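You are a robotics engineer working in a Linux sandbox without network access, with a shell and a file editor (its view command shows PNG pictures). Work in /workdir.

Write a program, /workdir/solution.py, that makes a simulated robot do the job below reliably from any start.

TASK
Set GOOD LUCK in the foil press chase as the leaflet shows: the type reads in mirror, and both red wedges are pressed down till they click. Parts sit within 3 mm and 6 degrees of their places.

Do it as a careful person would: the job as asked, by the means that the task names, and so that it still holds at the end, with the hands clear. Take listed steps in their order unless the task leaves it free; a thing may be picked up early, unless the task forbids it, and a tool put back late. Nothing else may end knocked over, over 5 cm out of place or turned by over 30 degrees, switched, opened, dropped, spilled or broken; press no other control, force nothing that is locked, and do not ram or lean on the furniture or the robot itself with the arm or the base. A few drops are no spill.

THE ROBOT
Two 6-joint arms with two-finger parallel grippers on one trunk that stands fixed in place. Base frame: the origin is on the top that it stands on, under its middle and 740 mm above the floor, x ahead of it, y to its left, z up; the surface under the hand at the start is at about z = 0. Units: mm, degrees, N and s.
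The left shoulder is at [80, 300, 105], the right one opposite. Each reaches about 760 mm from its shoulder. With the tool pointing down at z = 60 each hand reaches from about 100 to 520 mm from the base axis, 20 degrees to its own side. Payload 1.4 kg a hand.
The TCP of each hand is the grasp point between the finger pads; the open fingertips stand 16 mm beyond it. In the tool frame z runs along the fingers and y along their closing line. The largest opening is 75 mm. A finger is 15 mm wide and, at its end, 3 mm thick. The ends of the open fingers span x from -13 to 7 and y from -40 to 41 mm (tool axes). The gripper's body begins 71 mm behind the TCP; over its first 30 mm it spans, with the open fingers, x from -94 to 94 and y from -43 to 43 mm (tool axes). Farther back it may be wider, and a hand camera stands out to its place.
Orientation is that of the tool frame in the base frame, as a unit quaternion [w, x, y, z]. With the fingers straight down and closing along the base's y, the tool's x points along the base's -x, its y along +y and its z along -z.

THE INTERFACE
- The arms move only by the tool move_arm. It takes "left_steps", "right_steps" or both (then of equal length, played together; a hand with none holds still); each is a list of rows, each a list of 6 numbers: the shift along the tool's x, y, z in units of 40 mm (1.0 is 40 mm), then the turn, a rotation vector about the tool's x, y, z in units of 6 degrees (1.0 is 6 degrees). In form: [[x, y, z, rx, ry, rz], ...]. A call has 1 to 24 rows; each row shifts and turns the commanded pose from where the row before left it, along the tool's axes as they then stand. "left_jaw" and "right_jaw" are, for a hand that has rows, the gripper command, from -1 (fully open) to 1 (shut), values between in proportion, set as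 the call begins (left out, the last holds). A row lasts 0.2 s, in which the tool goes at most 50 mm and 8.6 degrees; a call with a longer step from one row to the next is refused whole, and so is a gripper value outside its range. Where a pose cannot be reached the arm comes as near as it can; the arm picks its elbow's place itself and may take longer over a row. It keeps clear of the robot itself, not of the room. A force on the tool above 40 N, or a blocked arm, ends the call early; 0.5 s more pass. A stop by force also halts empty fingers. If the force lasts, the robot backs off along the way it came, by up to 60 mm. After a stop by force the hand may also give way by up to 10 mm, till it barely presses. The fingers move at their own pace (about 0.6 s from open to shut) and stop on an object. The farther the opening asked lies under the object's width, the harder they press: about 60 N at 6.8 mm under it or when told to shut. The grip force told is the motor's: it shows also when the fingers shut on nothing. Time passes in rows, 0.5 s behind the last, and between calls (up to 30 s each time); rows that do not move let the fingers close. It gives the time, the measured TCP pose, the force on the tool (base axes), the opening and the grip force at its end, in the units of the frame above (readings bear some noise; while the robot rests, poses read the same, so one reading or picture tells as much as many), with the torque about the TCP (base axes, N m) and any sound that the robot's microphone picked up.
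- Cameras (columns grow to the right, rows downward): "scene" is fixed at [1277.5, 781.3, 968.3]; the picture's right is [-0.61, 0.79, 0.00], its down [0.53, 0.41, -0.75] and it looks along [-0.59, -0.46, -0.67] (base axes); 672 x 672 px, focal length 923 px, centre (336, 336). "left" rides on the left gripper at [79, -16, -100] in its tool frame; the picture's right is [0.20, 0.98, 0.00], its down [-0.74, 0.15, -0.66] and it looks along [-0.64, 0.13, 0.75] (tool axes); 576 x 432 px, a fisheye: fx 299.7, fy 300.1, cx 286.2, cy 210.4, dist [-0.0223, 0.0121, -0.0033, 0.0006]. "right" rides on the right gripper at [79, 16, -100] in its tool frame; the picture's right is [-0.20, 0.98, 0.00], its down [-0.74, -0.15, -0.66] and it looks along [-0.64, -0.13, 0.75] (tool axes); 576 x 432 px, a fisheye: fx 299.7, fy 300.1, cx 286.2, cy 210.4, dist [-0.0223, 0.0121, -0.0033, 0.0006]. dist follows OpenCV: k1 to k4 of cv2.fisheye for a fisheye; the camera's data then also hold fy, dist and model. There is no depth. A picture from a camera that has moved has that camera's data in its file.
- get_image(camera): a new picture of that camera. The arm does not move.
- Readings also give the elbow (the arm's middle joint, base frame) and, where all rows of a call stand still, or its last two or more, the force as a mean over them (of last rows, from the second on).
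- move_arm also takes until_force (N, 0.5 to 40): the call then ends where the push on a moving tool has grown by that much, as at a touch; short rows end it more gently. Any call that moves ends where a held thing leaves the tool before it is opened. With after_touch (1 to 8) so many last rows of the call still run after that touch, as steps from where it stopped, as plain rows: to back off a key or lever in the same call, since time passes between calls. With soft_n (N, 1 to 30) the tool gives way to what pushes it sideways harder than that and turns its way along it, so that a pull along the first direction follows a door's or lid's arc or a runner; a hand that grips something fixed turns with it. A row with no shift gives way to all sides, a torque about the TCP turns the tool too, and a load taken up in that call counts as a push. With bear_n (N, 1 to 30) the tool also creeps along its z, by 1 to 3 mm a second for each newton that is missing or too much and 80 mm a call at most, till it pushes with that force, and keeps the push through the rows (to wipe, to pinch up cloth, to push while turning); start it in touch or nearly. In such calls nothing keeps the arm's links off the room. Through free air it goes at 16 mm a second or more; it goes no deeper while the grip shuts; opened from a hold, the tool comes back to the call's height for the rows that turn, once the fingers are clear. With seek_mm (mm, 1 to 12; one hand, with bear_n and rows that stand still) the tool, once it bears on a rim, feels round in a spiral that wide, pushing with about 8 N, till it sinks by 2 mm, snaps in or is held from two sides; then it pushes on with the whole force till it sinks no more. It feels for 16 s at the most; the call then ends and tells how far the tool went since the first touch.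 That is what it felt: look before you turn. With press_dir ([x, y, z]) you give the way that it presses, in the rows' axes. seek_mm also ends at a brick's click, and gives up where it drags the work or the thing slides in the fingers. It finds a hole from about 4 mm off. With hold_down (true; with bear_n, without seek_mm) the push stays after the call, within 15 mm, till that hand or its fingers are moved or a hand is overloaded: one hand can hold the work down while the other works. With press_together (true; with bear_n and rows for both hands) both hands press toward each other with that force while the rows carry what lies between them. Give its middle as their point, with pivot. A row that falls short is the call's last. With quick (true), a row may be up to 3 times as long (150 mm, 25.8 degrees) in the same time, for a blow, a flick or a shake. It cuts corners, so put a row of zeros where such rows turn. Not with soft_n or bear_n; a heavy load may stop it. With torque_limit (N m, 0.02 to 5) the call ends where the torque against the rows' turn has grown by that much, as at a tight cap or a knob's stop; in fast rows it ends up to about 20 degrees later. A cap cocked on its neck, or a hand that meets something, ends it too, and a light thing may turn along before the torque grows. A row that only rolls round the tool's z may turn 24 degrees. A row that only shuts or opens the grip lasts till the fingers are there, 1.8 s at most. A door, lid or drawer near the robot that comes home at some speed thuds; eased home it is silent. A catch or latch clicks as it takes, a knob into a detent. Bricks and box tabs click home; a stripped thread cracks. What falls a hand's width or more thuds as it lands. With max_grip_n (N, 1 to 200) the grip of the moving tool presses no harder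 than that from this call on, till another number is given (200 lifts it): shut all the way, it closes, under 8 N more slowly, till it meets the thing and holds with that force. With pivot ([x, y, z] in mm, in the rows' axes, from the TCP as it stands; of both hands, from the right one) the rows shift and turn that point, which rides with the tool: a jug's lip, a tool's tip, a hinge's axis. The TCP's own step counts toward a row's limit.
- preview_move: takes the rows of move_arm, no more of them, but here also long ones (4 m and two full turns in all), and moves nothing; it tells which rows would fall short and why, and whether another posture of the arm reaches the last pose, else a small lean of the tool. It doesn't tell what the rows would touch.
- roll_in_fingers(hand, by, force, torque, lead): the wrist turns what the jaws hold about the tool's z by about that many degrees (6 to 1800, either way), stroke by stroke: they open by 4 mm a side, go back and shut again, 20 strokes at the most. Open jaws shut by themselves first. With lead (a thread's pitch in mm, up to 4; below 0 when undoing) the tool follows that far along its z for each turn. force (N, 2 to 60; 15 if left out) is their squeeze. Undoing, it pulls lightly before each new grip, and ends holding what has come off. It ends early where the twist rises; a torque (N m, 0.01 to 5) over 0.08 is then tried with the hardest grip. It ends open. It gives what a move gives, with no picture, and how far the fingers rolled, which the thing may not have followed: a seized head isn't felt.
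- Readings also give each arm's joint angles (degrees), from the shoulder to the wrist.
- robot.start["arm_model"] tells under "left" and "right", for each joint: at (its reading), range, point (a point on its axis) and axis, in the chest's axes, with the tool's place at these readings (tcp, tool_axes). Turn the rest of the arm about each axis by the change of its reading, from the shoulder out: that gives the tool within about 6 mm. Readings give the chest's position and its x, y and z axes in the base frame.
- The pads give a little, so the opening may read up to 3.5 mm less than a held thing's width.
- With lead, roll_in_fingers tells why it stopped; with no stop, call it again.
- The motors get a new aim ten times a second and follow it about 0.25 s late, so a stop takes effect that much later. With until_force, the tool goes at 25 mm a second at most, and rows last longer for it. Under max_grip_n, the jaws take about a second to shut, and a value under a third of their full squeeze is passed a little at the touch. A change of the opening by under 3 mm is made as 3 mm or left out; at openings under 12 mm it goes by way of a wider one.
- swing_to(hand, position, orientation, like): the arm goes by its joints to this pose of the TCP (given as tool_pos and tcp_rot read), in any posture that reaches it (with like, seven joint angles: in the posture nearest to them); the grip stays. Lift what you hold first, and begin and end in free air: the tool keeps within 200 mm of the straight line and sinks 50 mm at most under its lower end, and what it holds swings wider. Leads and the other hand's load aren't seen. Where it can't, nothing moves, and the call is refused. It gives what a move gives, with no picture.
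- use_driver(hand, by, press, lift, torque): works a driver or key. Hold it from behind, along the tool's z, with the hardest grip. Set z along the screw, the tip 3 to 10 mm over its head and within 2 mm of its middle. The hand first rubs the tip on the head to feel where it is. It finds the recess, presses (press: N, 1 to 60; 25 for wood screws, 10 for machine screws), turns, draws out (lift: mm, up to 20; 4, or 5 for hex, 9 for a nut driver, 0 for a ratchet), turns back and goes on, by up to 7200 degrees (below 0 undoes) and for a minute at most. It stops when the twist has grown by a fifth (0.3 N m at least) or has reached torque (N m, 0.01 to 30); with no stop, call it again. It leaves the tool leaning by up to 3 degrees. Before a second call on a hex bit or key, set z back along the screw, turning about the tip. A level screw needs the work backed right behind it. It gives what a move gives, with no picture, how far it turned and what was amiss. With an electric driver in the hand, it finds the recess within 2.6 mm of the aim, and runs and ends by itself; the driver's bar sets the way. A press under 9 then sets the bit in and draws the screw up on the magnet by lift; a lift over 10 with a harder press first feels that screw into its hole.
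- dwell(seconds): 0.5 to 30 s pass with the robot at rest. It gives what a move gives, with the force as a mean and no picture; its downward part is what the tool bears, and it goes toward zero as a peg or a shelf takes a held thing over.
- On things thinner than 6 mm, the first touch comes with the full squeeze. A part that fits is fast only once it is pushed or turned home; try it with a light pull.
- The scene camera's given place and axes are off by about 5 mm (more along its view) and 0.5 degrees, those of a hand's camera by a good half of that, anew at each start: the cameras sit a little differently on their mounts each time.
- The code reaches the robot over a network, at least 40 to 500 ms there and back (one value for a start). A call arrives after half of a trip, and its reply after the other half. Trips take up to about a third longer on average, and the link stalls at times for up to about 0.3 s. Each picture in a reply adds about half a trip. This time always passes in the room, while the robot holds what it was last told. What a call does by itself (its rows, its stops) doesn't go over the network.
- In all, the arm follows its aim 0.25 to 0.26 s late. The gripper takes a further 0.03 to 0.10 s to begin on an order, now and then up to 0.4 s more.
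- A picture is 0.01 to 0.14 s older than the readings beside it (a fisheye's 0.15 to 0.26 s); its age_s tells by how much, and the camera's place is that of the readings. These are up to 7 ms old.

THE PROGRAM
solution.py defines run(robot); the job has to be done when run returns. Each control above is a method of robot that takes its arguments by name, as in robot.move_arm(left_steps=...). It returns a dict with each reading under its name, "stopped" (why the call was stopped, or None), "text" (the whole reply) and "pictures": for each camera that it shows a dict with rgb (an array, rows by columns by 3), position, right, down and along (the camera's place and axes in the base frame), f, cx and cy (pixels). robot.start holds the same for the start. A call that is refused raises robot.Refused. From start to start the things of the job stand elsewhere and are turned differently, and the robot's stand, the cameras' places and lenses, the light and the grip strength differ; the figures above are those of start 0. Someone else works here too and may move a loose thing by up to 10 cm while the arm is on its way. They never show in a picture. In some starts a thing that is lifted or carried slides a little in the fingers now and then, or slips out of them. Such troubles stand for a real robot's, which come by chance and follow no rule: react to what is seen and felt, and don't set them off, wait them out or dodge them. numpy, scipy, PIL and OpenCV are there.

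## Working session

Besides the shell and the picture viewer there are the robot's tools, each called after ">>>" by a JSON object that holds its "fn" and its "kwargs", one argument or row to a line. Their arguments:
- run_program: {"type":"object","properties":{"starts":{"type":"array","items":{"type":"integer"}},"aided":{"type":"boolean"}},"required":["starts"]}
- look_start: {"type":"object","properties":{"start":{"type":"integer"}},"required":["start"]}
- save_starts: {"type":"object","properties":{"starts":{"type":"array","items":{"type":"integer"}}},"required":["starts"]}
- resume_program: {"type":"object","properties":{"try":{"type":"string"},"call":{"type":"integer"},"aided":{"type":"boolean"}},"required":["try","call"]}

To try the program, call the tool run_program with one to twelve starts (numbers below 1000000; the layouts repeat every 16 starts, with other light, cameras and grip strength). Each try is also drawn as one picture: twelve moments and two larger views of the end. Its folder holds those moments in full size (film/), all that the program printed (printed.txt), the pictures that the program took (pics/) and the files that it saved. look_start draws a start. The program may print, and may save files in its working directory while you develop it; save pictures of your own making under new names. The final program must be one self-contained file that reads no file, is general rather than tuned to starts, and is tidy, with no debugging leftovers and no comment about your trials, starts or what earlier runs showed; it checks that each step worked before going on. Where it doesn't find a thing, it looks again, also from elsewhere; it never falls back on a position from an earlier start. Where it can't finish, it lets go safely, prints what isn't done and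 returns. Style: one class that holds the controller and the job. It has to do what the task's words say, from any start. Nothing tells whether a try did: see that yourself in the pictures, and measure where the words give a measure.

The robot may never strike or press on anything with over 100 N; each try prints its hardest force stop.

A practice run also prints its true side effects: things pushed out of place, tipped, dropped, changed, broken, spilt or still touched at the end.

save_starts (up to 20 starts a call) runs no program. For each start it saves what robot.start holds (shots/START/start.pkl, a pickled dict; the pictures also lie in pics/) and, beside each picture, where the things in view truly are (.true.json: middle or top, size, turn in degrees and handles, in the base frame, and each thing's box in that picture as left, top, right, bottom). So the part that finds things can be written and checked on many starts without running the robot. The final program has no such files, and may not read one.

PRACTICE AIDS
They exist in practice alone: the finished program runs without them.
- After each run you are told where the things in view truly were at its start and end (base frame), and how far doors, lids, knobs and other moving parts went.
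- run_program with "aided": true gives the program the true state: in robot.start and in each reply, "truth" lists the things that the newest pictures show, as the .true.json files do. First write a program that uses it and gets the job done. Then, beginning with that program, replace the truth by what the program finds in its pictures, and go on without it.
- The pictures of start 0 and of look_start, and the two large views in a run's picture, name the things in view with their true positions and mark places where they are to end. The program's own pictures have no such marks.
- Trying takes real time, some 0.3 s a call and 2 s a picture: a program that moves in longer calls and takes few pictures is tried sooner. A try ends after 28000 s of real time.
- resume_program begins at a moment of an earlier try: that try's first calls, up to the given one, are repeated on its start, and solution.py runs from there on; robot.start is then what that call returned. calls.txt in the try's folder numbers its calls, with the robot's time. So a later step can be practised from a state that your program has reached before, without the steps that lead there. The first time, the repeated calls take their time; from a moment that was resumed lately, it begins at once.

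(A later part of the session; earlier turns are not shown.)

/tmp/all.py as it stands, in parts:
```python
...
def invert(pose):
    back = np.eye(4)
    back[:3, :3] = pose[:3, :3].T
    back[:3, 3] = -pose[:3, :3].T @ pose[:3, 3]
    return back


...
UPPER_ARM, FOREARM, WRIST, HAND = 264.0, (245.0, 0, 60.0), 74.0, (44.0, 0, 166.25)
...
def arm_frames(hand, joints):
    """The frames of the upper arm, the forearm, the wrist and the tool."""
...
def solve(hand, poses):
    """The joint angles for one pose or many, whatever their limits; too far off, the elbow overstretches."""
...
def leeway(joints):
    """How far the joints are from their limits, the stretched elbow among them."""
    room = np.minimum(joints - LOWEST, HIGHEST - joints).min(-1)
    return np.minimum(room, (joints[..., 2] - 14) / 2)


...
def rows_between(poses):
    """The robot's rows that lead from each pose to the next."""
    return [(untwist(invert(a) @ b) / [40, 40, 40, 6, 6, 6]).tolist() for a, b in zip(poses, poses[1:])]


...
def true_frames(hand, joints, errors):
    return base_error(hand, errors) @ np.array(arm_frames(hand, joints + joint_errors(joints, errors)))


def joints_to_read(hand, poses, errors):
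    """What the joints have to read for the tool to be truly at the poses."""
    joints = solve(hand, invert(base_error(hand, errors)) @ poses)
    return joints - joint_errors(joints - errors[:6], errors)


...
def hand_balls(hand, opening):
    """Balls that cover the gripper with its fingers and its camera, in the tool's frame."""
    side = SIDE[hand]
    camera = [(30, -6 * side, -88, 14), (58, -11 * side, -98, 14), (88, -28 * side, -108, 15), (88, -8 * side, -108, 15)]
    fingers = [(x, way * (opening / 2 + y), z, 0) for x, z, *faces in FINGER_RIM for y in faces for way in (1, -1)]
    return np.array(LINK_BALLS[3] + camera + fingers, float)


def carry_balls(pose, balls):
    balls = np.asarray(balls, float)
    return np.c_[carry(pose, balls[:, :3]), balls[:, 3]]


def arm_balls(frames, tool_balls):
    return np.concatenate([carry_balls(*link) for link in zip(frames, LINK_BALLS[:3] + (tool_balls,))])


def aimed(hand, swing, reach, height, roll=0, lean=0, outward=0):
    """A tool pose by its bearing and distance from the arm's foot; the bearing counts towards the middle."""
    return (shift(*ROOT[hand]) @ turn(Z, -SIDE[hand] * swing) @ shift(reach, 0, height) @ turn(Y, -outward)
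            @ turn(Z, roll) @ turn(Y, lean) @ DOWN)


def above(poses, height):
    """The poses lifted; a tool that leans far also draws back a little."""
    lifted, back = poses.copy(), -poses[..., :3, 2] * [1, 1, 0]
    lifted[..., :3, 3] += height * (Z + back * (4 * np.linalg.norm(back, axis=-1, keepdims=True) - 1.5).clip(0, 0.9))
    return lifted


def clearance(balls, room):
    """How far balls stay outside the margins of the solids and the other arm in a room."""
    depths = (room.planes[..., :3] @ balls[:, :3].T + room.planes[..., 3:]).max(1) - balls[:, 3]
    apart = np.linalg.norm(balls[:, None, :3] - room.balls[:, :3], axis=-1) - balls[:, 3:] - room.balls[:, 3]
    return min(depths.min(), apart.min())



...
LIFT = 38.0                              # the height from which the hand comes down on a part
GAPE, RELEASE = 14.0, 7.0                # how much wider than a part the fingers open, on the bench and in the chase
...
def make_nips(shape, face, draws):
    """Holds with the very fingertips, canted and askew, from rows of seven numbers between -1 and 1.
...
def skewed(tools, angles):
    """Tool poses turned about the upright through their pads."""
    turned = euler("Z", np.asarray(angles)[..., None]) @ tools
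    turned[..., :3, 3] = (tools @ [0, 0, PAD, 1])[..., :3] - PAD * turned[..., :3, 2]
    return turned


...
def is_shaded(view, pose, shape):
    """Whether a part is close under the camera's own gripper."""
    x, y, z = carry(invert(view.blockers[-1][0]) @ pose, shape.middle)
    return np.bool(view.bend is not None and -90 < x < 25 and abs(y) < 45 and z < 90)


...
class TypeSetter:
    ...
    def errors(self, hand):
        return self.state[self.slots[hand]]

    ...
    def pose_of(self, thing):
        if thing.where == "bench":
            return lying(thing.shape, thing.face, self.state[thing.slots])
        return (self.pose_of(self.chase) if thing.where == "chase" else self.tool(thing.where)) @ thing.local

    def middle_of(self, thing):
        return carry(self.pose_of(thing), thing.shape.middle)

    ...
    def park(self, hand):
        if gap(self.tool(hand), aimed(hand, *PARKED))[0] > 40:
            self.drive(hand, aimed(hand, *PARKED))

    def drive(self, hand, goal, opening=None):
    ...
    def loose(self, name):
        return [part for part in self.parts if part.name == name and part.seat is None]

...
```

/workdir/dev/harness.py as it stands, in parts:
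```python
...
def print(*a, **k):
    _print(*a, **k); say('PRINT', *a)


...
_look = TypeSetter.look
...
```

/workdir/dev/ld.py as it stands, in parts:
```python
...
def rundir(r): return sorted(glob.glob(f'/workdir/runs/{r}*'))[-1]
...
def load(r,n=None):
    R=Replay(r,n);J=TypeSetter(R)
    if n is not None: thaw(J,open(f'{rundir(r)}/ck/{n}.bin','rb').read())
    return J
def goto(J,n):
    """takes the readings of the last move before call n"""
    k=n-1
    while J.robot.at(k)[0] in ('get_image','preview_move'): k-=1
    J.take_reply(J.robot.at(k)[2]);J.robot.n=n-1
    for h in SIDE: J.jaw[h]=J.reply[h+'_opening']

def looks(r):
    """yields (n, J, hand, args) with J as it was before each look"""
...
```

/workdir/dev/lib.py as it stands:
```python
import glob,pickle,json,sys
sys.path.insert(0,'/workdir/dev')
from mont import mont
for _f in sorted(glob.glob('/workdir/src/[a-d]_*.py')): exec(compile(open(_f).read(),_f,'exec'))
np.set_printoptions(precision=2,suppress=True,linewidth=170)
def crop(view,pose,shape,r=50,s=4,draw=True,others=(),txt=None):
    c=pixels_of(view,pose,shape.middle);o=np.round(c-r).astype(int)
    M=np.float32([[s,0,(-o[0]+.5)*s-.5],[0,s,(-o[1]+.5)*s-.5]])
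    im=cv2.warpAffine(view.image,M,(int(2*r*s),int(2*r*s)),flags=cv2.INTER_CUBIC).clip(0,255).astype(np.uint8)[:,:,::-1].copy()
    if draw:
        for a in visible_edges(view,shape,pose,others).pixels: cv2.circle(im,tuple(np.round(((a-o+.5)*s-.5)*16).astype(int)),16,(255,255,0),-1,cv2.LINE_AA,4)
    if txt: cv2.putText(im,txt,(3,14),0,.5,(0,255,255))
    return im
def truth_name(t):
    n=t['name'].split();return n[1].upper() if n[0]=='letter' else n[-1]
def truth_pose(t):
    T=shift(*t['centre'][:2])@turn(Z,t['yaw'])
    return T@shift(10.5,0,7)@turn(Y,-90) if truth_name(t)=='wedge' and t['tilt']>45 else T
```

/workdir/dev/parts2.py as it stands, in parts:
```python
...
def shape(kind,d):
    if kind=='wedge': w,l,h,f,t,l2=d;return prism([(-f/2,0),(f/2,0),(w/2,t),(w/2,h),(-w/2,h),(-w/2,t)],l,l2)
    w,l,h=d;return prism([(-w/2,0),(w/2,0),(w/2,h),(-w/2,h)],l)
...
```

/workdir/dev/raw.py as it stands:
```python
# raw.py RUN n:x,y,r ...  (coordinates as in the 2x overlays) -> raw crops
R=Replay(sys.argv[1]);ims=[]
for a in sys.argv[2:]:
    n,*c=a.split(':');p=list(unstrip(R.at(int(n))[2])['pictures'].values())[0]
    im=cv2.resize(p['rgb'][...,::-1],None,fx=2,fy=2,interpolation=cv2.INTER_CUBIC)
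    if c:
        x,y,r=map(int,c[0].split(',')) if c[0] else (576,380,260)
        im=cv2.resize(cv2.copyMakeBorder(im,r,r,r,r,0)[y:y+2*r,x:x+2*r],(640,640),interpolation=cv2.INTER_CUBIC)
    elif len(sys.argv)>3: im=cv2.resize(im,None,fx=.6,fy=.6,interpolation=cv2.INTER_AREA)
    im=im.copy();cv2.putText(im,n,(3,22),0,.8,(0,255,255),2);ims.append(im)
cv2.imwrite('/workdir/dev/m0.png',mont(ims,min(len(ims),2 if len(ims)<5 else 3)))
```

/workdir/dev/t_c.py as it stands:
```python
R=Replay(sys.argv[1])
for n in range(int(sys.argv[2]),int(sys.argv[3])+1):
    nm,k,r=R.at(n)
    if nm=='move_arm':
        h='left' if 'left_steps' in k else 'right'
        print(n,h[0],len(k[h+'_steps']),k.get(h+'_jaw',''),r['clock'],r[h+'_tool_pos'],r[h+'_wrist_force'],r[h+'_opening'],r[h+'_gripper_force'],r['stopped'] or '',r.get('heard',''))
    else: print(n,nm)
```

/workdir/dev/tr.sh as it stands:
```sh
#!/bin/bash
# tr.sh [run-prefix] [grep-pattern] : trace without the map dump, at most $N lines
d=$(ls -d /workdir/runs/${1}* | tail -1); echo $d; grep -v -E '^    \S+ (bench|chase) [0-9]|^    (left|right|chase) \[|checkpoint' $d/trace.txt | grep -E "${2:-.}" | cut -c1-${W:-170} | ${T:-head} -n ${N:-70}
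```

View /workdir/dev/m0.png

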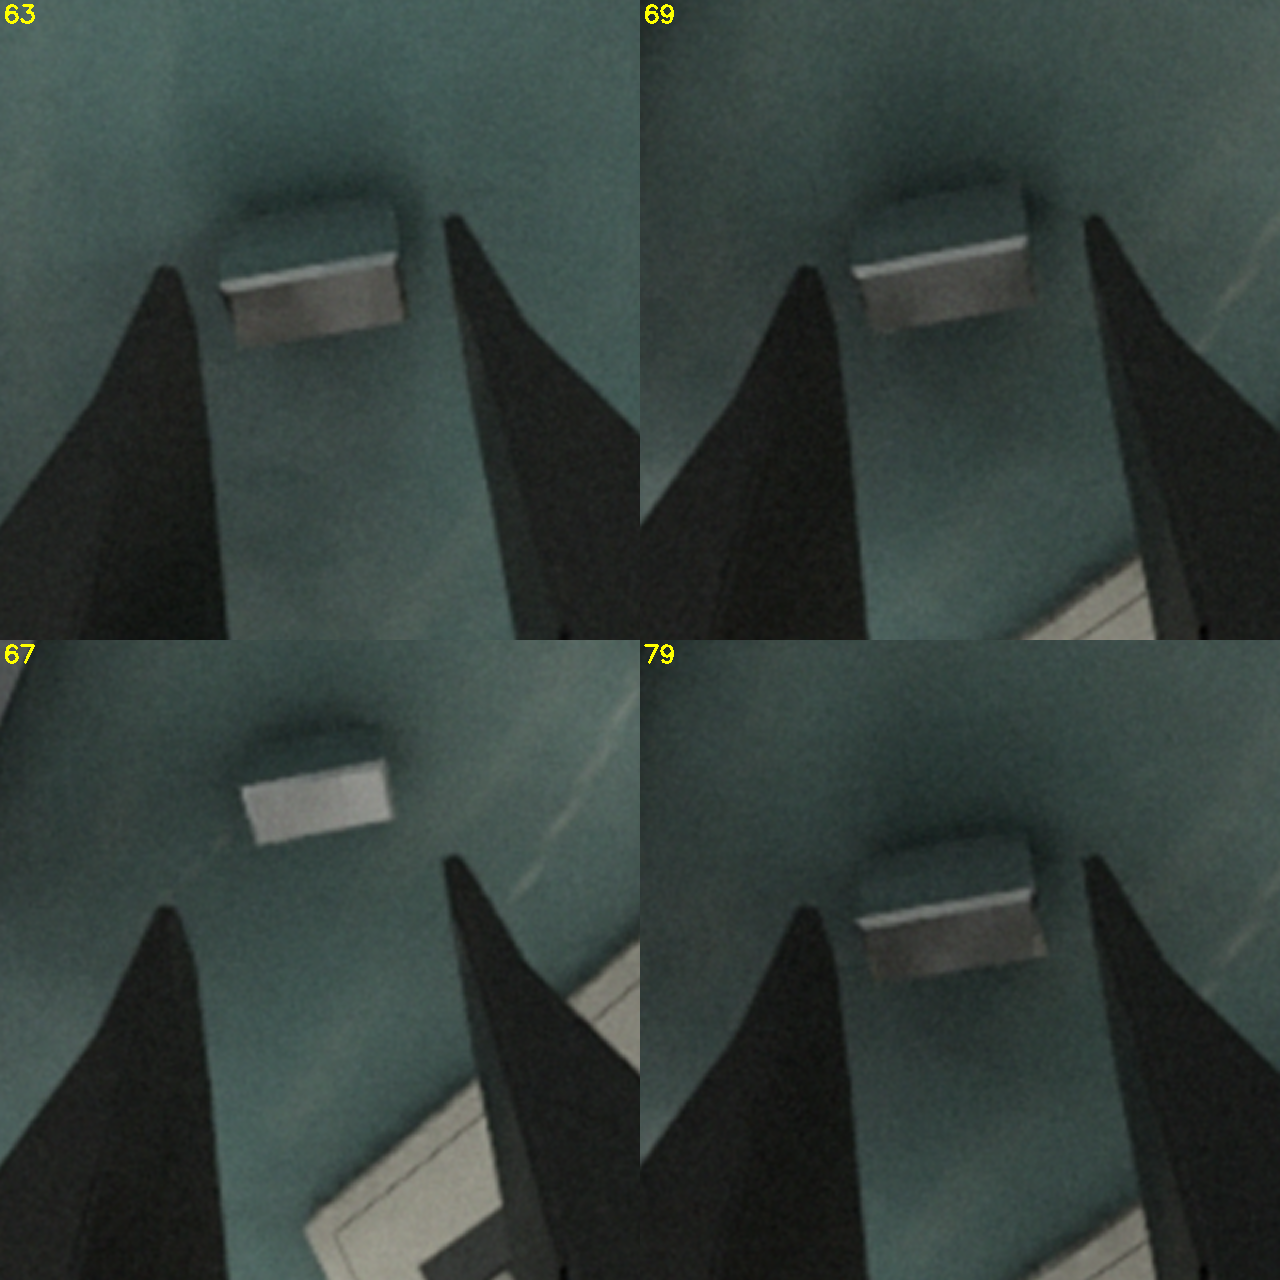

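```bash
cd /workdir && cat > dev/t_sp.py <<'E'
_bf=best_fit
def best_fit(view, shape, poses, slack, spread, others, prior=None, tries=3, axes=np.eye(4), least=0.45):
    f=_bf(view,shape,poses,slack,spread,others,prior,tries,axes,-1)
    if shape.kind=='spacer' and is_shaded(view,poses[0],shape): print('  ',N,f and (round(float(f.score),2),round(f.quality,2),f.change.round(1)),'least',least)
    return f if f and f.score>least else None
for N,J,hand,a in looks(sys.argv[1]):
    if N>int(sys.argv[2]): break
    goto(J,N)
    if len(a)>0 and a[0] is False: _look(J,hand,*a)
E
N=50 dev/py dev/t_sp.py 030_start68 360
```

```text
    held bar True [ 1.   0.4  0.4 -0.1 -1.1  0.2] 
   61 (0.46, np.float64(0.76), array([ 0.6, -1.4, -2.1, -2. , -0.3, -0.9])) least 0.45
   63 (0.44, np.float64(0.61), array([ 0.3, -0.4, -0.8, -1.6, -0.1, -0.7])) least 0.45
   69 (0.44, np.float64(0.73), array([ 0.5, -0.1, -1.2, -0.8, -0.6, -0.6])) least 0.45
   79 (0.43, np.float64(0.71), array([ 0.9,  0.5, -0. , -0.7, -0.6,  0.1])) least 0.45
   89 (0.44, np.float64(0.68), array([ 0.2,  1. ,  1. , -0.5, -0.5, -0.1])) least 0.45
   99 (0.39, np.float64(0.69), array([ 0.8,  0.1, -0.5, -0.7, -0.5,  2.3])) least 0.45
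   109 (0.43, np.float64(0.69), array([ 1. ,  0. , -0.8, -0.6, -0.6,  0. ])) least 0.45
   119 (0.4, np.float64(0.68), array([-0.2,  0.9,  1.4, -0.4, -0.5, -0.2])) least 0.45
   129 (0.47, np.float64(0.64), array([ 0.5, -0.1, -0.9, -0.6, -0.6,  0.1])) least 0.45
   131 (0.44, np.float64(0.69), array([-0.6,  2. ,  2.4, -0.1, -0.1,  0.2])) least 0.45
   141 (0.41, np.float64(0.64), array([ 0.5,  0.7,  0.7, -0.4, -0.6,  0.9])) least 0.45
   151 (0.42, np.float64(0.69), array([ 0.7,  0.3, -0.9, -0.6, -0.5, -0.6])) least 0.45
   161 (0.44, np.float64(0.73), array([ 0.8, -1. , -1.3, -0.6, -0.5,  0.6])) least 0.45
   171 (0.41, np.float64(0.71), array([ 0.6,  0.6,  0. , -0.5, -0.5, -0.1])) least 0.45
   181 (0.5, np.float64(0.71), array([ 0.7,  0.5,  0.1, -0.7, -0.6,  0.2])) least 0.45
   183 (0.38, np.float64(0.58), array([ 0.7, -0.8, -1.2, -0.6, -0.6, -0.7])) least 0.45
   193 (0.45, np.float64(0.61), array([ 0.4, -0.4, -1.1, -0.6, -0.4, -0.7])) least 0.45
   196 (0.45, np.float64(0.56), array([-0. , -1. , -1.2, -0.5, -0.4, -0.2])) least 0.45
   207 (0.65, np.float64(0.61), array([ 0.7,  0.1,  0.4,  0.5,  0.4, -1.5])) least 0.45
   209 (0.67, np.float64(0.78), array([ 0.8,  0.9, -0.5,  0.5,  0.5, -1.2])) least 0.45
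   215 (0.65, np.float64(0.88), array([ 0. , -0.1, -0.1,  0.1, -0.1, -0. ])) least 0.45
    held spacer True [ 0.3 -0.4 -0.8  0.  -2.   0.1] 
   283 (0.43, np.float64(0.64), array([ 0.1, -0.2, -1.1, -0.7, -0.1, -0.7])) least 0.45
   293 (0.39, np.float64(0.68), array([ 0.1, -0.7, -1.3, -0.9, -0.5, -1.5])) least 0.45
   303 (0.41, np.float64(0.58), array([ 0.4, -1.7, -2.4, -0.7, -0.2, -1.3])) least 0.45
   313 (0.44, np.float64(0.68), array([ 0.3, -0.3, -1.8, -1. , -0.2, -0.8])) least 0.45
   323 (0.45, np.float64(0.56), array([-0.2, -1.7, -1.7, -0.9, -0.4,  0.1])) least 0.45
   325 (0.45, np.float64(0.54), array([ 0.4, -1.1, -2. , -0.9, -0.3, -0.5])) least 0.45
   335 (0.46, np.float64(0.68), array([ 0.3, -0.6, -2. , -1.2, -0.3, -0.3])) least 0.45
   337 (0.45, np.float64(0.64), array([ 0.4, -1. , -1.7, -1.1, -0.3,  0.4])) least 0.45
   343 (0.62, np.float64(0.92), array([-0. ,  0. ,  0. ,  0. , -0.1, -0.1])) least 0.45
    held spacer True [ 0.5 -0.2 -1.   0.1 -2.7 -0.2] 
```

```bash
cd /workdir && N=600 W=200 dev/tr.sh 031_start78 | awk '/set_part G/{f=1} f' | grep -v -E '> plan <|plan None' | head -60; dev/py dev/raw.py 031_start78 109 111 113 120
```

```text
[99] 167s > set_part G [35.4 22.   6. ]h0
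[99] 167s > survey fn [235.45   0.69  16.  ] 90 8
[99] < survey <G> cpu 0.0
[99] < plan <right lean 50 seats False n 2 skew -15 goal [ 305. -125.]> cpu 1.5
  [100] preview right hand would fall short: row 7, 8 (row 7: the arm would meet the robot's body; short by 5.0 mm and 1.0 deg
[100] < plan <right lean 50 seats False n 2 skew 30 goal [ 305. -125.]> cpu 1.4
  [101] preview right hand would fall short: row 8 (row 8: the arm would meet the robot's body; short by 25.0 mm and 0.0 degre
[101] < plan <left lean -30 seats False n 2 skew 42 goal [355.  50.]> cpu 1.6
  [104] preview left hand would fall short: row 8 (row 8: the arm would meet the robot's body; short by 42.0 mm and 0.0 degree
[104] 184s > drag <G>
[104] 184s > plan_drag <G>
[105] < plan_drag <left nip [ 1. 18. 26.] z [-0.07 -0.33 -0.94] skew -28 stroke [ 33. -62.   0.]> cpu 0.9
[105] 184s > grip <G> <left nip [ 1. 18. 26.] z [-0.07 -0.33 -0.94] skew -28 stroke [ 33. -62.   0.]>
  [109] look left [125.7 237.1  66.7]h171 C - C bar* G   0.3s
  [111] look left [130.2 231.8  26.9]h171 C - G   0.2s
  [113] look left [128.5 232.7  25.9]h171 C - G   0.1s
[116] < grip False cpu 0.8
[116] 201s > survey fn [111.5  229.74  10.9 ] 90 8
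  [120] look left [169.1 111.   90.7]h165 C - L C E O K spacer* NEW [('G', 0, 109, 238)]  0.6s
[120] < survey <G> cpu 0.8
[120] 204s > drag <G>
[120] 204s > plan_drag <G>
[120] ! plan_drag raised it is out of reach
[120] ! drag raised it is out of reach
[120] 204s > recover
[120] 204s > survey fn [111.5  229.74  10.9 ] 90 8
[120] < survey <G> cpu 0.0
[120] 204s > drag <G>
[120] 204s > plan_drag <G>
[120] ! plan_drag raised it is out of reach
[120] ! drag raised it is out of reach
[120] 204s > recover
[120] 204s > survey fn [111.5  229.74  10.9 ] 90 8
[120] < survey <G> cpu 0.0
[120] 204s > drag <G>
[120] 204s > plan_drag <G>
[121] < plan_drag <left nip [ 3. 18. 26.] z [-0.27 -0.36 -0.89] skew -19 stroke [ 33. -62.   0.]> cpu 1.0
[121] 204s > grip <G> <left nip [ 3. 18. 26.] z [-0.27 -0.36 -0.89] skew -19 stroke [ 33. -62.   0.]>
  [125] look left [129.  225.3  64.7]h168 C - C bar* G   0.3s
  [127] look left [125.4 232.5  28. ]h168 - - G   0.1s
  [129] look left [124.9 233.2  26.9]h168 - - G   0.1s
[130] < grip True cpu 0.7
  [135] look left [163.3 169.6  66.1]h167 C - C E spacer* bar* K G   0.6s
[135] 250s > recover
[135] 250s > survey fn [111.5  229.74  10.9 ] 90 8
[135] < survey <G> cpu 0.0
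[135] < plan <left lean -0 seats True n 1 skew 0 goal [256. -35.]> cpu 1.7
[136] 250s > grip <G> <left lean -0 seats True n 1 skew 0 goal [256. -35.]>
  [140] look left [144.3 189.   67.6]h73 C L C E G   0.5s
  [142] look left [144.7 189.5  29. ]h73 C - G   0.1s
[143] < grip True cpu 0.8
[144] 265s > insert <G> [35.4 22.   6. ]h0 [256.4 -35.    6. ]h-90
    held G True [ 0.1 -0.1  0.4  0.1 -0.5 -0.1] 
  [147] look left [254.4 -32.4  75.9]h89 C L wedge O O bar* spacer* G^   0.6s
[147] 268s > enter <G> [35.4 22.   6. ]h0 0
    [148] stage G at [-5.  -4.7 14.8 -6.8  0.1  0. ] F [-1.6 -1.1 -0.7] open 24.6
    held G True [ 0.2 -0.1  0.3 -0.  -0.4 -0. ] 
  [149] look left [255.3 -25.3  50.1]h90 C - G^   0.1s
    [150] stage G at [-4.2 -3.5  8.6 -6.7 -0.2  0. ] F [2.7 0.9 1.5] open 24.6
    [151] stage G at [-5.8  2.5  5.1 -6.5  0.3 -0.2] F [ 0.  -2.9 -0.6] open 24.6
```

View /workdir/dev/m0.png

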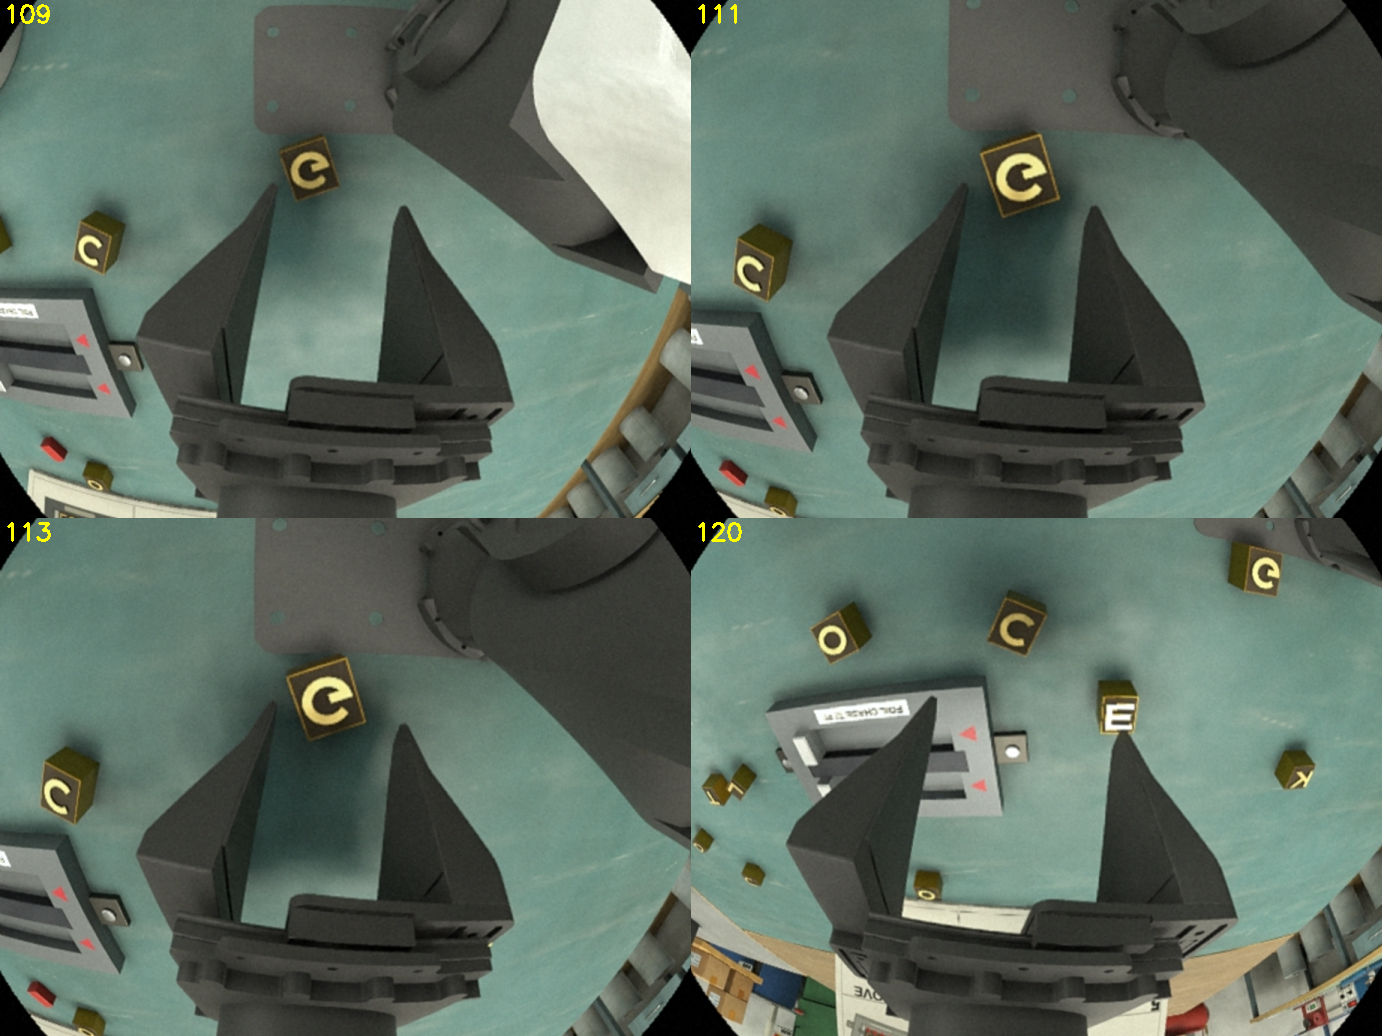

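```bash
cd /workdir && cat dev/t_plan.py | head -40; ls runs/031_start78/ck | sort -n | tr '\n' ' '; dev/py dev/t_c.py 031_start78 108 117 | cut -c1-190
```

```text
from lib import *
import time
exec(''.join(open(f).read() for f in sorted(glob.glob('src/[e-h]_*.py'))))
CH={0:(449,165,180),1:(234,5,-90),2:(282,4,-90),3:(341,-220,-45),4:(286,-1,-90),5:(291,57,-90),6:(295,-198,-90),7:(285,91,-90),8:(286,42,-90),9:(281,6,-90),10:(272,0,-90),11:(407,-115,0),12:(284,0,-90),13:(447,159,180),14:(225,0,-90),15:(278,1,-90)}
def setup(n):
    S=pickle.load(open(f'shots/{n}/start.pkl','rb'))
    class R: start=S
    J=TypeSetter(R);J.outlook=dict(left=1,right=1);J.scanned[:]=True
    J.chase=J.new_thing('chase',CHASE,shift(*CH[n][:2])@turn(Z,CH[n][2]));seen=[]
    for c in ('scene','left','right'):
        for t in json.load(open(f'shots/{n}/pics/000_{c}.true.json'))['things']:
            if t['centre'] in seen: continue
            seen.append(t['centre']);nm=truth_name(t)
            if nm=='leaflet':
                if not J.leaflet: J.leaflet=J.new_thing('leaflet',LEAFLET,shift(*t['centre'][:2])@turn(Z,t['yaw'])@shift(0,-96.5))
            else: J.parts.append(J.new_thing(nm,SHAPES[nm],truth_pose(t)))
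    return J
if __name__=='__main__':
  for n in map(int,sys.argv[1:]):
    J=setup(n);out=[];t0=time.time();tot=0
    for name,seat in seats():
        c=[p for p in J.parts if p.name==name and p.where=='bench']
        if not c: out.append(name+':absent');continue
        p=c[0];s=name+':'
        for k in range(5):
            for skew in (0,15,-15,30,-30,42,-42):
                m=J.plan(p,seat,skew)
                if m: break
            if not m: s+=f'FAIL{J.middle_of(p)[:2].round()}';break
            T=J.pose_of(p)@m.grasp;tot+=1
            s+=f"{m.hand[0]}{np.degrees(np.arcsin(T[2,0])):.0f}"+(f's{skew}' if skew else '')+' '
            if m.seats: break
            J.lay(p,m.goal)
        p.where='chase';p.local=seat;out.append(s)
    print(n,tot,round(time.time()-t0),'| '.join(out),flush=True)
18.bin 48.bin 71.bin 99.bin 159.bin 188.bin 216.bin 239.bin 266.bin 310.bin 339.bin 367.bin 435.bin 108 l 1 -0.3250409376136332 191.1 [119.9, 226.9, 64.6] [0.4, 0.8, 0.8] 49.5 0.1  
109 get_image
110 l 7  193.8 [123.8, 221.0, 24.7] [-1.3, 0.0, 2.0] 49.5 0.1  
111 get_image
112 l 2  195.4 [121.9, 222.3, 23.9] [0.2, 0.4, 0.3] 49.5 0.0  
113 get_image
114 l 1 1.0 197.4 [128.8, 216.5, 23.3] [1.2, 0.6, 0.0] 0.0 42.4  
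115 l 1 -0.3250409376136332 198.9 [123.8, 220.0, 22.2] [-0.4, 0.1, -0.2] 49.7 0.1  
116 l 6  200.8 [123.8, 220.1, 59.0] [0.3, 0.0, 0.4] 49.7 0.0  
117 preview_move
```

```bash
cd /workdir && cat > dev/t_nip.py <<'E'
J=load('031_start78',99);part=J.loose('G')[0];hand='left'
pose=J.pose_of(part);print(J.middle_of(part),J.errors(hand).round(1))
room=J.room(hand,part,parked=True);rng=np.random.default_rng(1)
def parts_of(tool,opening):
    out=[]
    for h in (0,12,LIFT):
        j=joints_to_read(hand,above(tool,h),J.errors(hand));balls=hand_balls(hand,opening)
        fr=true_frames(hand,j,J.errors(hand));x,y,z,r=carry_balls(invert(fr[0])@fr[3],balls).T
        own=(np.linalg.norm([x,y,z-z.clip(0,UPPER_ARM)],axis=0)-0.5*r-45).min()
        out.append((leeway(j),clearance(arm_balls(fr,balls)[1:],room),own))
    return np.min(out,0)
draws=rng.uniform(-1,1,(60000,7));nips=make_nips(part.shape,0,draws);tools=skewed(pose@nips.poses,nips.skews)
lee=leeway(joints_to_read(hand,np.array([tools,above(tools,LIFT)]),J.errors(hand))).min(0)
ok=np.nonzero((nips.faults==0)&(lee>1.5))[0];print(len(ok))
res=np.array([parts_of(tools[i],nips.widths[i]+GAPE+abs(nips.skews[i])/2) for i in ok])
print('free',(res[:,1]>0).sum(),'own',(res[:,2]>0).sum(),'both',((res[:,1]>0)&(res[:,2]>0)).sum())
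for lim in (0,-5,-10):
  print('limit',lim)
  for k in [k for k in np.argsort(nips.costs[ok]) if res[k,1]>lim and res[k,2]>lim][:6]:
    i=ok[k];print(round(nips.costs[i],1),(draws[i]*[1,1,14,11,35,35,55]).round(1),res[k].round(1),solve(hand,tools[i]).round())
E
dev/py dev/t_nip.py
```

```text
[110.84 232.    10.9 ] [ 0.1  0.1  0.4  3.2 -0.4 -3.8  0.   0.   0.  -0.   0.  -0.  19.   1.1 -3.6  0.6 -0.8 -0.   0.2  0.2  1.4 -0.6]
6877
free 8 own 313 both 5
limit 0
-0.7 [-0.9 -0.   0.3  3.8 31.4  5.2 29.8] [11.8  0.7  1. ] [ 50.   7. 135.  68.  91.  10.]
-0.6 [-0.8 -0.8  5.7  1.9 34.2  5.6 26. ] [13.3  1.4  5.4] [ 49.   4. 136.  66.  90.  12.]
-0.3 [-0.1 -0.5 -1.1  7.4 31.1  9.8 26.9] [11.1  1.3  7.1] [ 53.   4. 136.  68.  94.  14.]
1.3 [  0.1  -0.7  10.    7.6 -33.8  10.9  20.7] [12.   0.3  5.3] [ 39.  -2. 138.  67.  92.  24.]
2.0 [-0.2 -0.6  4.   8.  33.3 15.1 31.9] [ 8.5  0.1 24.1] [ 54.  11. 132.  71.  95.  20.]
limit -5
-1.6 [-0.1 -1.   5.2  1.1 21.1  8.7 24.9] [13.6 -4.  -0.9] [ 59.   3. 137.  66.  95.  10.]
-1.4 [-0.  -0.2 -2.5  5.2 13.8 13.6 27. ] [11.5 -4.5 -1.7] [ 66.   4. 137.  68.  99.  12.]
-1.2 [-0.9 -0.3 10.3  2.1 20.8  6.  25.5] [13.4 -1.9 -1.5] [ 58.   4. 135.  66.  93.   8.]
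-1.0 [-0.1 -0.4  6.6  4.2 30.4  1.4 28.4] [12.4 -2.4 -2.7] [ 49.   6. 135.  67.  88.   6.]
-1.0 [-0.2 -0.8  3.2  3.1 27.5 10.4 22.2] [13.4 -2.2  5.2] [ 57.   0. 138.  66.  95.  15.]
-1.0 [-0.5 -0.9  4.9  3.8 27.9  7.3 28.5] [11.9 -2.7  4.8] [ 53.   7. 135.  68.  92.  11.]
limit -10
-2.2 [  1.   -1.    9.2   2.3 -20.7   2.6  14.5] [15.3 -6.7 -6. ] [ 28. -13. 144.  63.  86.  24.]
-2.1 [  0.5  -0.2   7.7   0.8 -20.7   5.4  13.1] [15.3 -8.2 -7. ] [ 31. -13. 144.  63.  89.  28.]
-2.0 [-0.9 -0.5  7.3  2.1 16.1  4.1 29.3] [12.4 -6.4 -6. ] [ 58.   8. 134.  67.  93.   3.]
-2.0 [  0.4  -0.4   8.    2.5 -23.7   0.1  14.8] [15.5 -6.6 -5.6] [ 27. -13. 145.  63.  85.  20.]
-1.9 [-0.6 -0.4  1.5  6.1 16.8  5.4 27.8] [11.8 -4.9 -9.1] [ 59.   4. 136.  68.  94.   5.]
-1.8 [  0.3  -0.7   7.8   0.1 -24.9  -0.6  17.2] [15.9 -6.3 -2.8] [ 27. -10. 144.  62.  84.  18.]
```

```bash
cd /workdir && cat dev/build.py; cat dev/x8.py; sed -n 150,220p dev/harness.py
```

```text
"""build.py [final] | [exp=FILE] [ck=RUN/ck/N.bin]"""
import sys,glob,base64,os
a=dict(x.split('=') if '=' in x else (x,1) for x in sys.argv[1:])
s=''.join(open(f).read() for f in sorted(glob.glob('/workdir/src/[a-z]_*.py')))
if 'final' not in a:
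    s+=open('/workdir/dev/harness.py').read()
    if 'exp' in a: s+='\n\n'+open(a['exp']).read()
    if 'ck' in a: s+=f"\nSTATE={base64.b64encode(open(a['ck'],'rb').read())!r}\nSTATE_CALL={int(os.path.basename(a['ck'])[:-4])}\n"
    else: s+='\nSTATE=None\n'
open('/workdir/solution.py','w').write(s);compile(s,'solution.py','exec');print(len(s.splitlines()),'lines')
def experiment(J):
    J.look('left')
    for name, seat in seats()[11:]:
        J.set_part(name, seat)
    if np.linalg.norm(J.offset(part, seat)[:3]) < 25: say(f'    [{J.robot.n}] stage', part.name, 'at', J.offset(part, seat).round(1), 'F', (J.pose_of(J.chase)[:3, :3].T @ J.reply[h + '_wrist_force']).round(1), 'open', J.reply[h + '_opening'])
    return r
TypeSetter.lead = lead
_send = TypeSetter.send
def send(J, *a, **k):
    try: return _send(J, *a, **k)
    except RuntimeError as e: say(f'[{J.robot.n}] !!', e); raise
TypeSetter.send = send
_set_part = TypeSetter.set_part
def set_part(J, *a):
    checkpoint(J); J.dev_seat = a[1]
    r = _set_part(J, *a)
    for p in J.parts:
        if p.seat is a[1] or p.seat is not None and (p.seat == a[1]).all(): say(f'[{J.robot.n}] SEATED', p.name, J.offset(p, p.seat).round(1))
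    return r
TypeSetter.set_part = set_part
_held = TypeSetter.find_held
def find_held(J, view, *a):
    p = J.held[view.camera]; g = p.grip; r = _held(J, view, *a)
    if p.where in SIDE: say('    held', p.name, p.seen is view, untwist(about(-PAD * Z, p.local @ invert(g))).round(1), 'WIDE' * (g is not p.grip))
    return r
TypeSetter.find_held = find_held


def experiment(J):
    J.do_job()


def run(robot):
    R = Logged(robot)
    J = TypeSetter(R)
    try:
        if STATE:
            thaw(J, base64.b64decode(STATE)); R.n = STATE_CALL
        experiment(J)
    except Exception:
        say(traceback.format_exc()); print(traceback.format_exc()[-600:])
    finally:
        try: show_map(J)
        except Exception: pass
        pickle.dump(R.log, open('log.pkl', 'wb')); pickle.dump(LOOKS, open('looks.pkl', 'wb'))
```

```bash
cd /workdir && cat > dev/x9.py <<'E'
def experiment(J):
    part=J.loose('G')[0];hand='left';pose=J.pose_of(part)
    room=J.room(hand,part,parked=True);rng=np.random.default_rng(1)
    def parts_of(tool,opening):
        out=[]
        for h in (0,12,LIFT):
            j=joints_to_read(hand,above(tool,h),J.errors(hand));balls=hand_balls(hand,opening)
            fr=true_frames(hand,j,J.errors(hand));x,y,z,r=carry_balls(invert(fr[0])@fr[3],balls).T
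            own=(np.linalg.norm([x,y,z-z.clip(0,UPPER_ARM)],axis=0)-0.5*r-45).min()
            out.append((leeway(j),clearance(arm_balls(fr,balls)[1:],room),own))
        return np.min(out,0)
    draws=rng.uniform(-1,1,(60000,7));nips=make_nips(part.shape,0,draws);tools=skewed(pose@nips.poses,nips.skews)
    lee=leeway(joints_to_read(hand,np.array([tools,above(tools,LIFT)]),J.errors(hand))).min(0)
    ok=np.nonzero((nips.faults==0)&(lee>1.5))[0]
    res=np.array([parts_of(tools[i],nips.widths[i]+GAPE+abs(nips.skews[i])/2) for i in ok])
    J.park('right');J.drive('left',aimed('left',45,250,110),45)
    out=[]
    for k in [k for k in np.argsort(nips.costs[ok]) if res[k,1]>-16 and res[k,2]>-16][:260]:
        i=ok[k];js=joints_to_read(hand,np.array([above(tools[i],LIFT),tools[i]]),J.errors(hand))
        path=np.r_[np.linspace(J.joints[hand],js[0],5)[1:],js[1:]]
        text=J.robot.r.preview_move(left_steps=rows_between([J.command[hand]]+[arm_frames(hand,j)[3] for j in path]))['text']
        out.append((nips.costs[i],draws[i],res[k],js,text))
    pickle.dump(out,open('prev.pkl','wb'))
E
python dev/build.py exp=dev/x9.py ck=runs/031_start78/ck/99.bin
```

```text
2079 lines
```

>>> {"fn": "resume_program", "kwargs": {
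  "try": "031_start78",
  "call": 99
}}

```text
start 78: the program ran to its end; ended at 238 s after 264 calls; force stops 0; side effects: none; picture: runs/032_start78/film.png
truly, at the start (base frame, mm): line spacing bar middle [349.0, 146.0, 5.0], turned -41.0 degrees; end spacer middle [371.0, -109.0, 10.0], turned -30.0 degrees; letter g type block middle [111.0, 228.0, 12.0], turned -72.0 degrees; letter o type block middle [403.0, -10.0, 12.0], turned -4.0 degrees; letter o type block middle [138.0, 2.0, 12.0], turned 105.0 degrees; letter d type block middle [356.0, -356.0, 12.0], turned -68.0 degrees; end spacer middle [139.0, -90.0, 10.0], turned 17.0 degrees; letter l type block middle [251.0, -168.0, 12.0], turned -148.0 degrees; letter u type block middle [424.0, -295.0, 12.0], turned -10.0 degrees; letter c type block middle [145.0, 104.0, 12.0], turned -117.0 degrees; letter k type block middle [258.0, 325.0, 12.0], turned 90.0 degrees; locking wedge middle [244.0, -353.0, 7.0], turned -91.0 degrees; locking wedge middle [372.0, -57.0, 7.0], turned -69.0 degrees; letter t type block middle [260.0, -220.0, 12.0], turned -94.0 degrees; letter e type block middle [200.0, 160.0, 12.0], turned -90.0 degrees; leaflet middle [562.0, 49.0, 133.0], turned -97.0 degrees
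truly, at the end (base frame, mm): line spacing bar middle [235.0, 0.0, 11.0], turned -90.0 degrees; end spacer middle [257.0, -52.0, 16.0], turned 90.0 degrees; letter g type block middle [111.0, 228.0, 12.0], turned -72.0 degrees; letter o type block middle [403.0, -10.0, 12.0], turned -4.0 degrees; letter o type block middle [138.0, 2.0, 12.0], turned 105.0 degrees; letter d type block middle [356.0, -356.0, 12.0], turned -68.0 degrees; end spacer middle [213.0, -52.0, 16.0], turned 90.0 degrees; letter l type block middle [251.0, -168.0, 12.0], turned -148.0 degrees; letter u type block middle [424.0, -295.0, 12.0], turned -10.0 degrees; letter c type block middle [145.0, 104.0, 12.0], turned -117.0 degrees; letter k type block middle [258.0, 325.0, 12.0], turned 90.0 degrees; locking wedge middle [244.0, -353.0, 7.0], turned -91.0 degrees; locking wedge middle [372.0, -57.0, 7.0], turned -69.0 degrees; letter e type block middle [200.0, 160.0, 12.0], turned -90.0 degrees; letter t type block middle [260.0, -220.0, 12.0], turned -94.0 degrees; leaflet middle [562.0, 49.0, 133.0], turned -97.0 degrees
```

```bash
cd /workdir && cat > dev/t_nip2.py <<'E'
out=pickle.load(open(rundir('032')+'/prev.pkl','rb'))
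good=[o for o in out if 'fall short' not in o[4]];print(len(out),len(good))
f=lambda o:print(round(o[0],1),(o[1]*[1,1,14,11,35,35,55]).round(0)[2:],o[2].round(0),o[3][1].round(),(re.findall(r'row [\d, ]+ \(.*?short by [\d.]+',o[4]) or [''])[0][-60:])
for o in good[:14]: f(o)
print()
for o in [o for o in out if 'fall short' in o[4]][:10]: f(o)
E
dev/py dev/t_nip2.py
```

```text
260 26
-2.3 [  8.   0. -15.   2.  21.] [ 15. -11.  -5.] [ 24. -10. 145.  62.  82.  28.] 
-2.3 [  6.   6. -17.   4.  18.] [ 14. -12.  -8.] [ 29. -14. 145.  64.  84.  32.] 
-2.3 [ 2.  0. -9. -4. 29.] [ 15. -13.  -2.] [ 14.  -4. 146.  62.  76.  21.] 
-2.2 [  9.   2. -21.   3.  15.] [15. -7. -6.] [ 30. -17. 146.  62.  85.  30.] 
-2.1 [ 2.  2.  1.  2. 37.] [ 13. -12.   5.] [  9.   4. 144.  64.  75.  26.] 
-2.1 [  7.   1. -14.   9.  16.] [ 14. -12.  -7.] [ 32. -12. 145.  63.  87.  40.] 
-2.1 [  8.   1. -21.   5.  13.] [15. -8. -7.] [ 34. -17. 146.  62.  87.  35.] 
-2.0 [10.  2.  3.  1. 36.] [ 13. -10.   8.] [  6.   4. 143.  64.  75.  25.] 
-2.0 [  8.  -1. -14.  -3.  32.] [ 14. -11.   8.] [ 17.   2. 143.  63.  77.  19.] 
-2.0 [  8.   3. -24.   0.  15.] [16. -7. -6.] [ 30. -18. 146.  62.  84.  26.] 
-1.9 [  3.   5. -12.  -7.  31.] [ 13. -13.   1.] [ 13.  -2. 144.  64.  74.  16.] 
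-1.9 [ 5.  8.  1. -2. 35.] [ 12. -11.   1.] [  6.   0. 144.  65.  74.  23.] 
-1.9 [  4.   7. -24.   1.  15.] [ 14. -11.  -9.] [ 33. -18. 146.  63.  84.  29.] 
-1.8 [  8.   0. -25.  -1.  17.] [16. -6. -3.] [ 29. -14. 146.  61.  83.  24.] 

-2.7 [ 3.  6. -4.  3. 17.] [ 13. -13. -14.] [ 22. -19. 147.  64.  82.  38.] 5 (row 4: the arm would meet the robot's body; short by 10.0
-2.7 [ 3.  1. -5.  3. 17.] [ 14. -12. -16.] [ 23. -19. 148.  63.  83.  38.] 5 (row 4: the arm would meet the robot's body; short by 10.0
-2.6 [  8.  -0. -11.   4.  16.] [ 15. -12. -10.] [ 26. -16. 147.  62.  84.  35.]  5 (row 4: the arm would meet the robot's body; short by 4.0
-2.5 [ 2. -0. -0.  9. 12.] [ 14. -14. -13.] [ 30. -21. 148.  64.  87.  51.] 5 (row 4: the arm would meet the robot's body; short by 13.0
-2.5 [-3.  5. -3.  1. 27.] [ 13. -14. -12.] [ 15. -10. 147.  64.  77.  31.] 5 (row 4: the arm would meet the robot's body; short by 10.0
-2.5 [ 7.  0.  3.  3. 26.] [ 14. -11.  -9.] [ 12.  -8. 147.  63.  79.  34.]  5 (row 4: the arm would meet the robot's body; short by 5.0
-2.5 [ 8.  3.  1. 10. 13.] [ 13. -10.  -9.] [ 27. -18. 146.  65.  87.  49.]  5 (row 4: the arm would meet the robot's body; short by 6.0
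-2.5 [  6.   5. -13.  -3.  19.] [ 14. -13. -12.] [ 20. -17. 147.  63.  79.  26.]  5 (row 4: the arm would meet the robot's body; short by 6.0
-2.5 [ 3.  1. -1.  7. 23.] [ 13. -11.  -9.] [ 20. -10. 146.  64.  82.  39.]  5 (row 4: the arm would meet the robot's body; short by 8.0
-2.5 [ 8.  3. -4.  0. 29.] [ 12.  -6. -14.] [ 72.   4. 136.  66.  92.  -1.] 5 (row 4: the arm would meet the robot's body; short by 16.0
```

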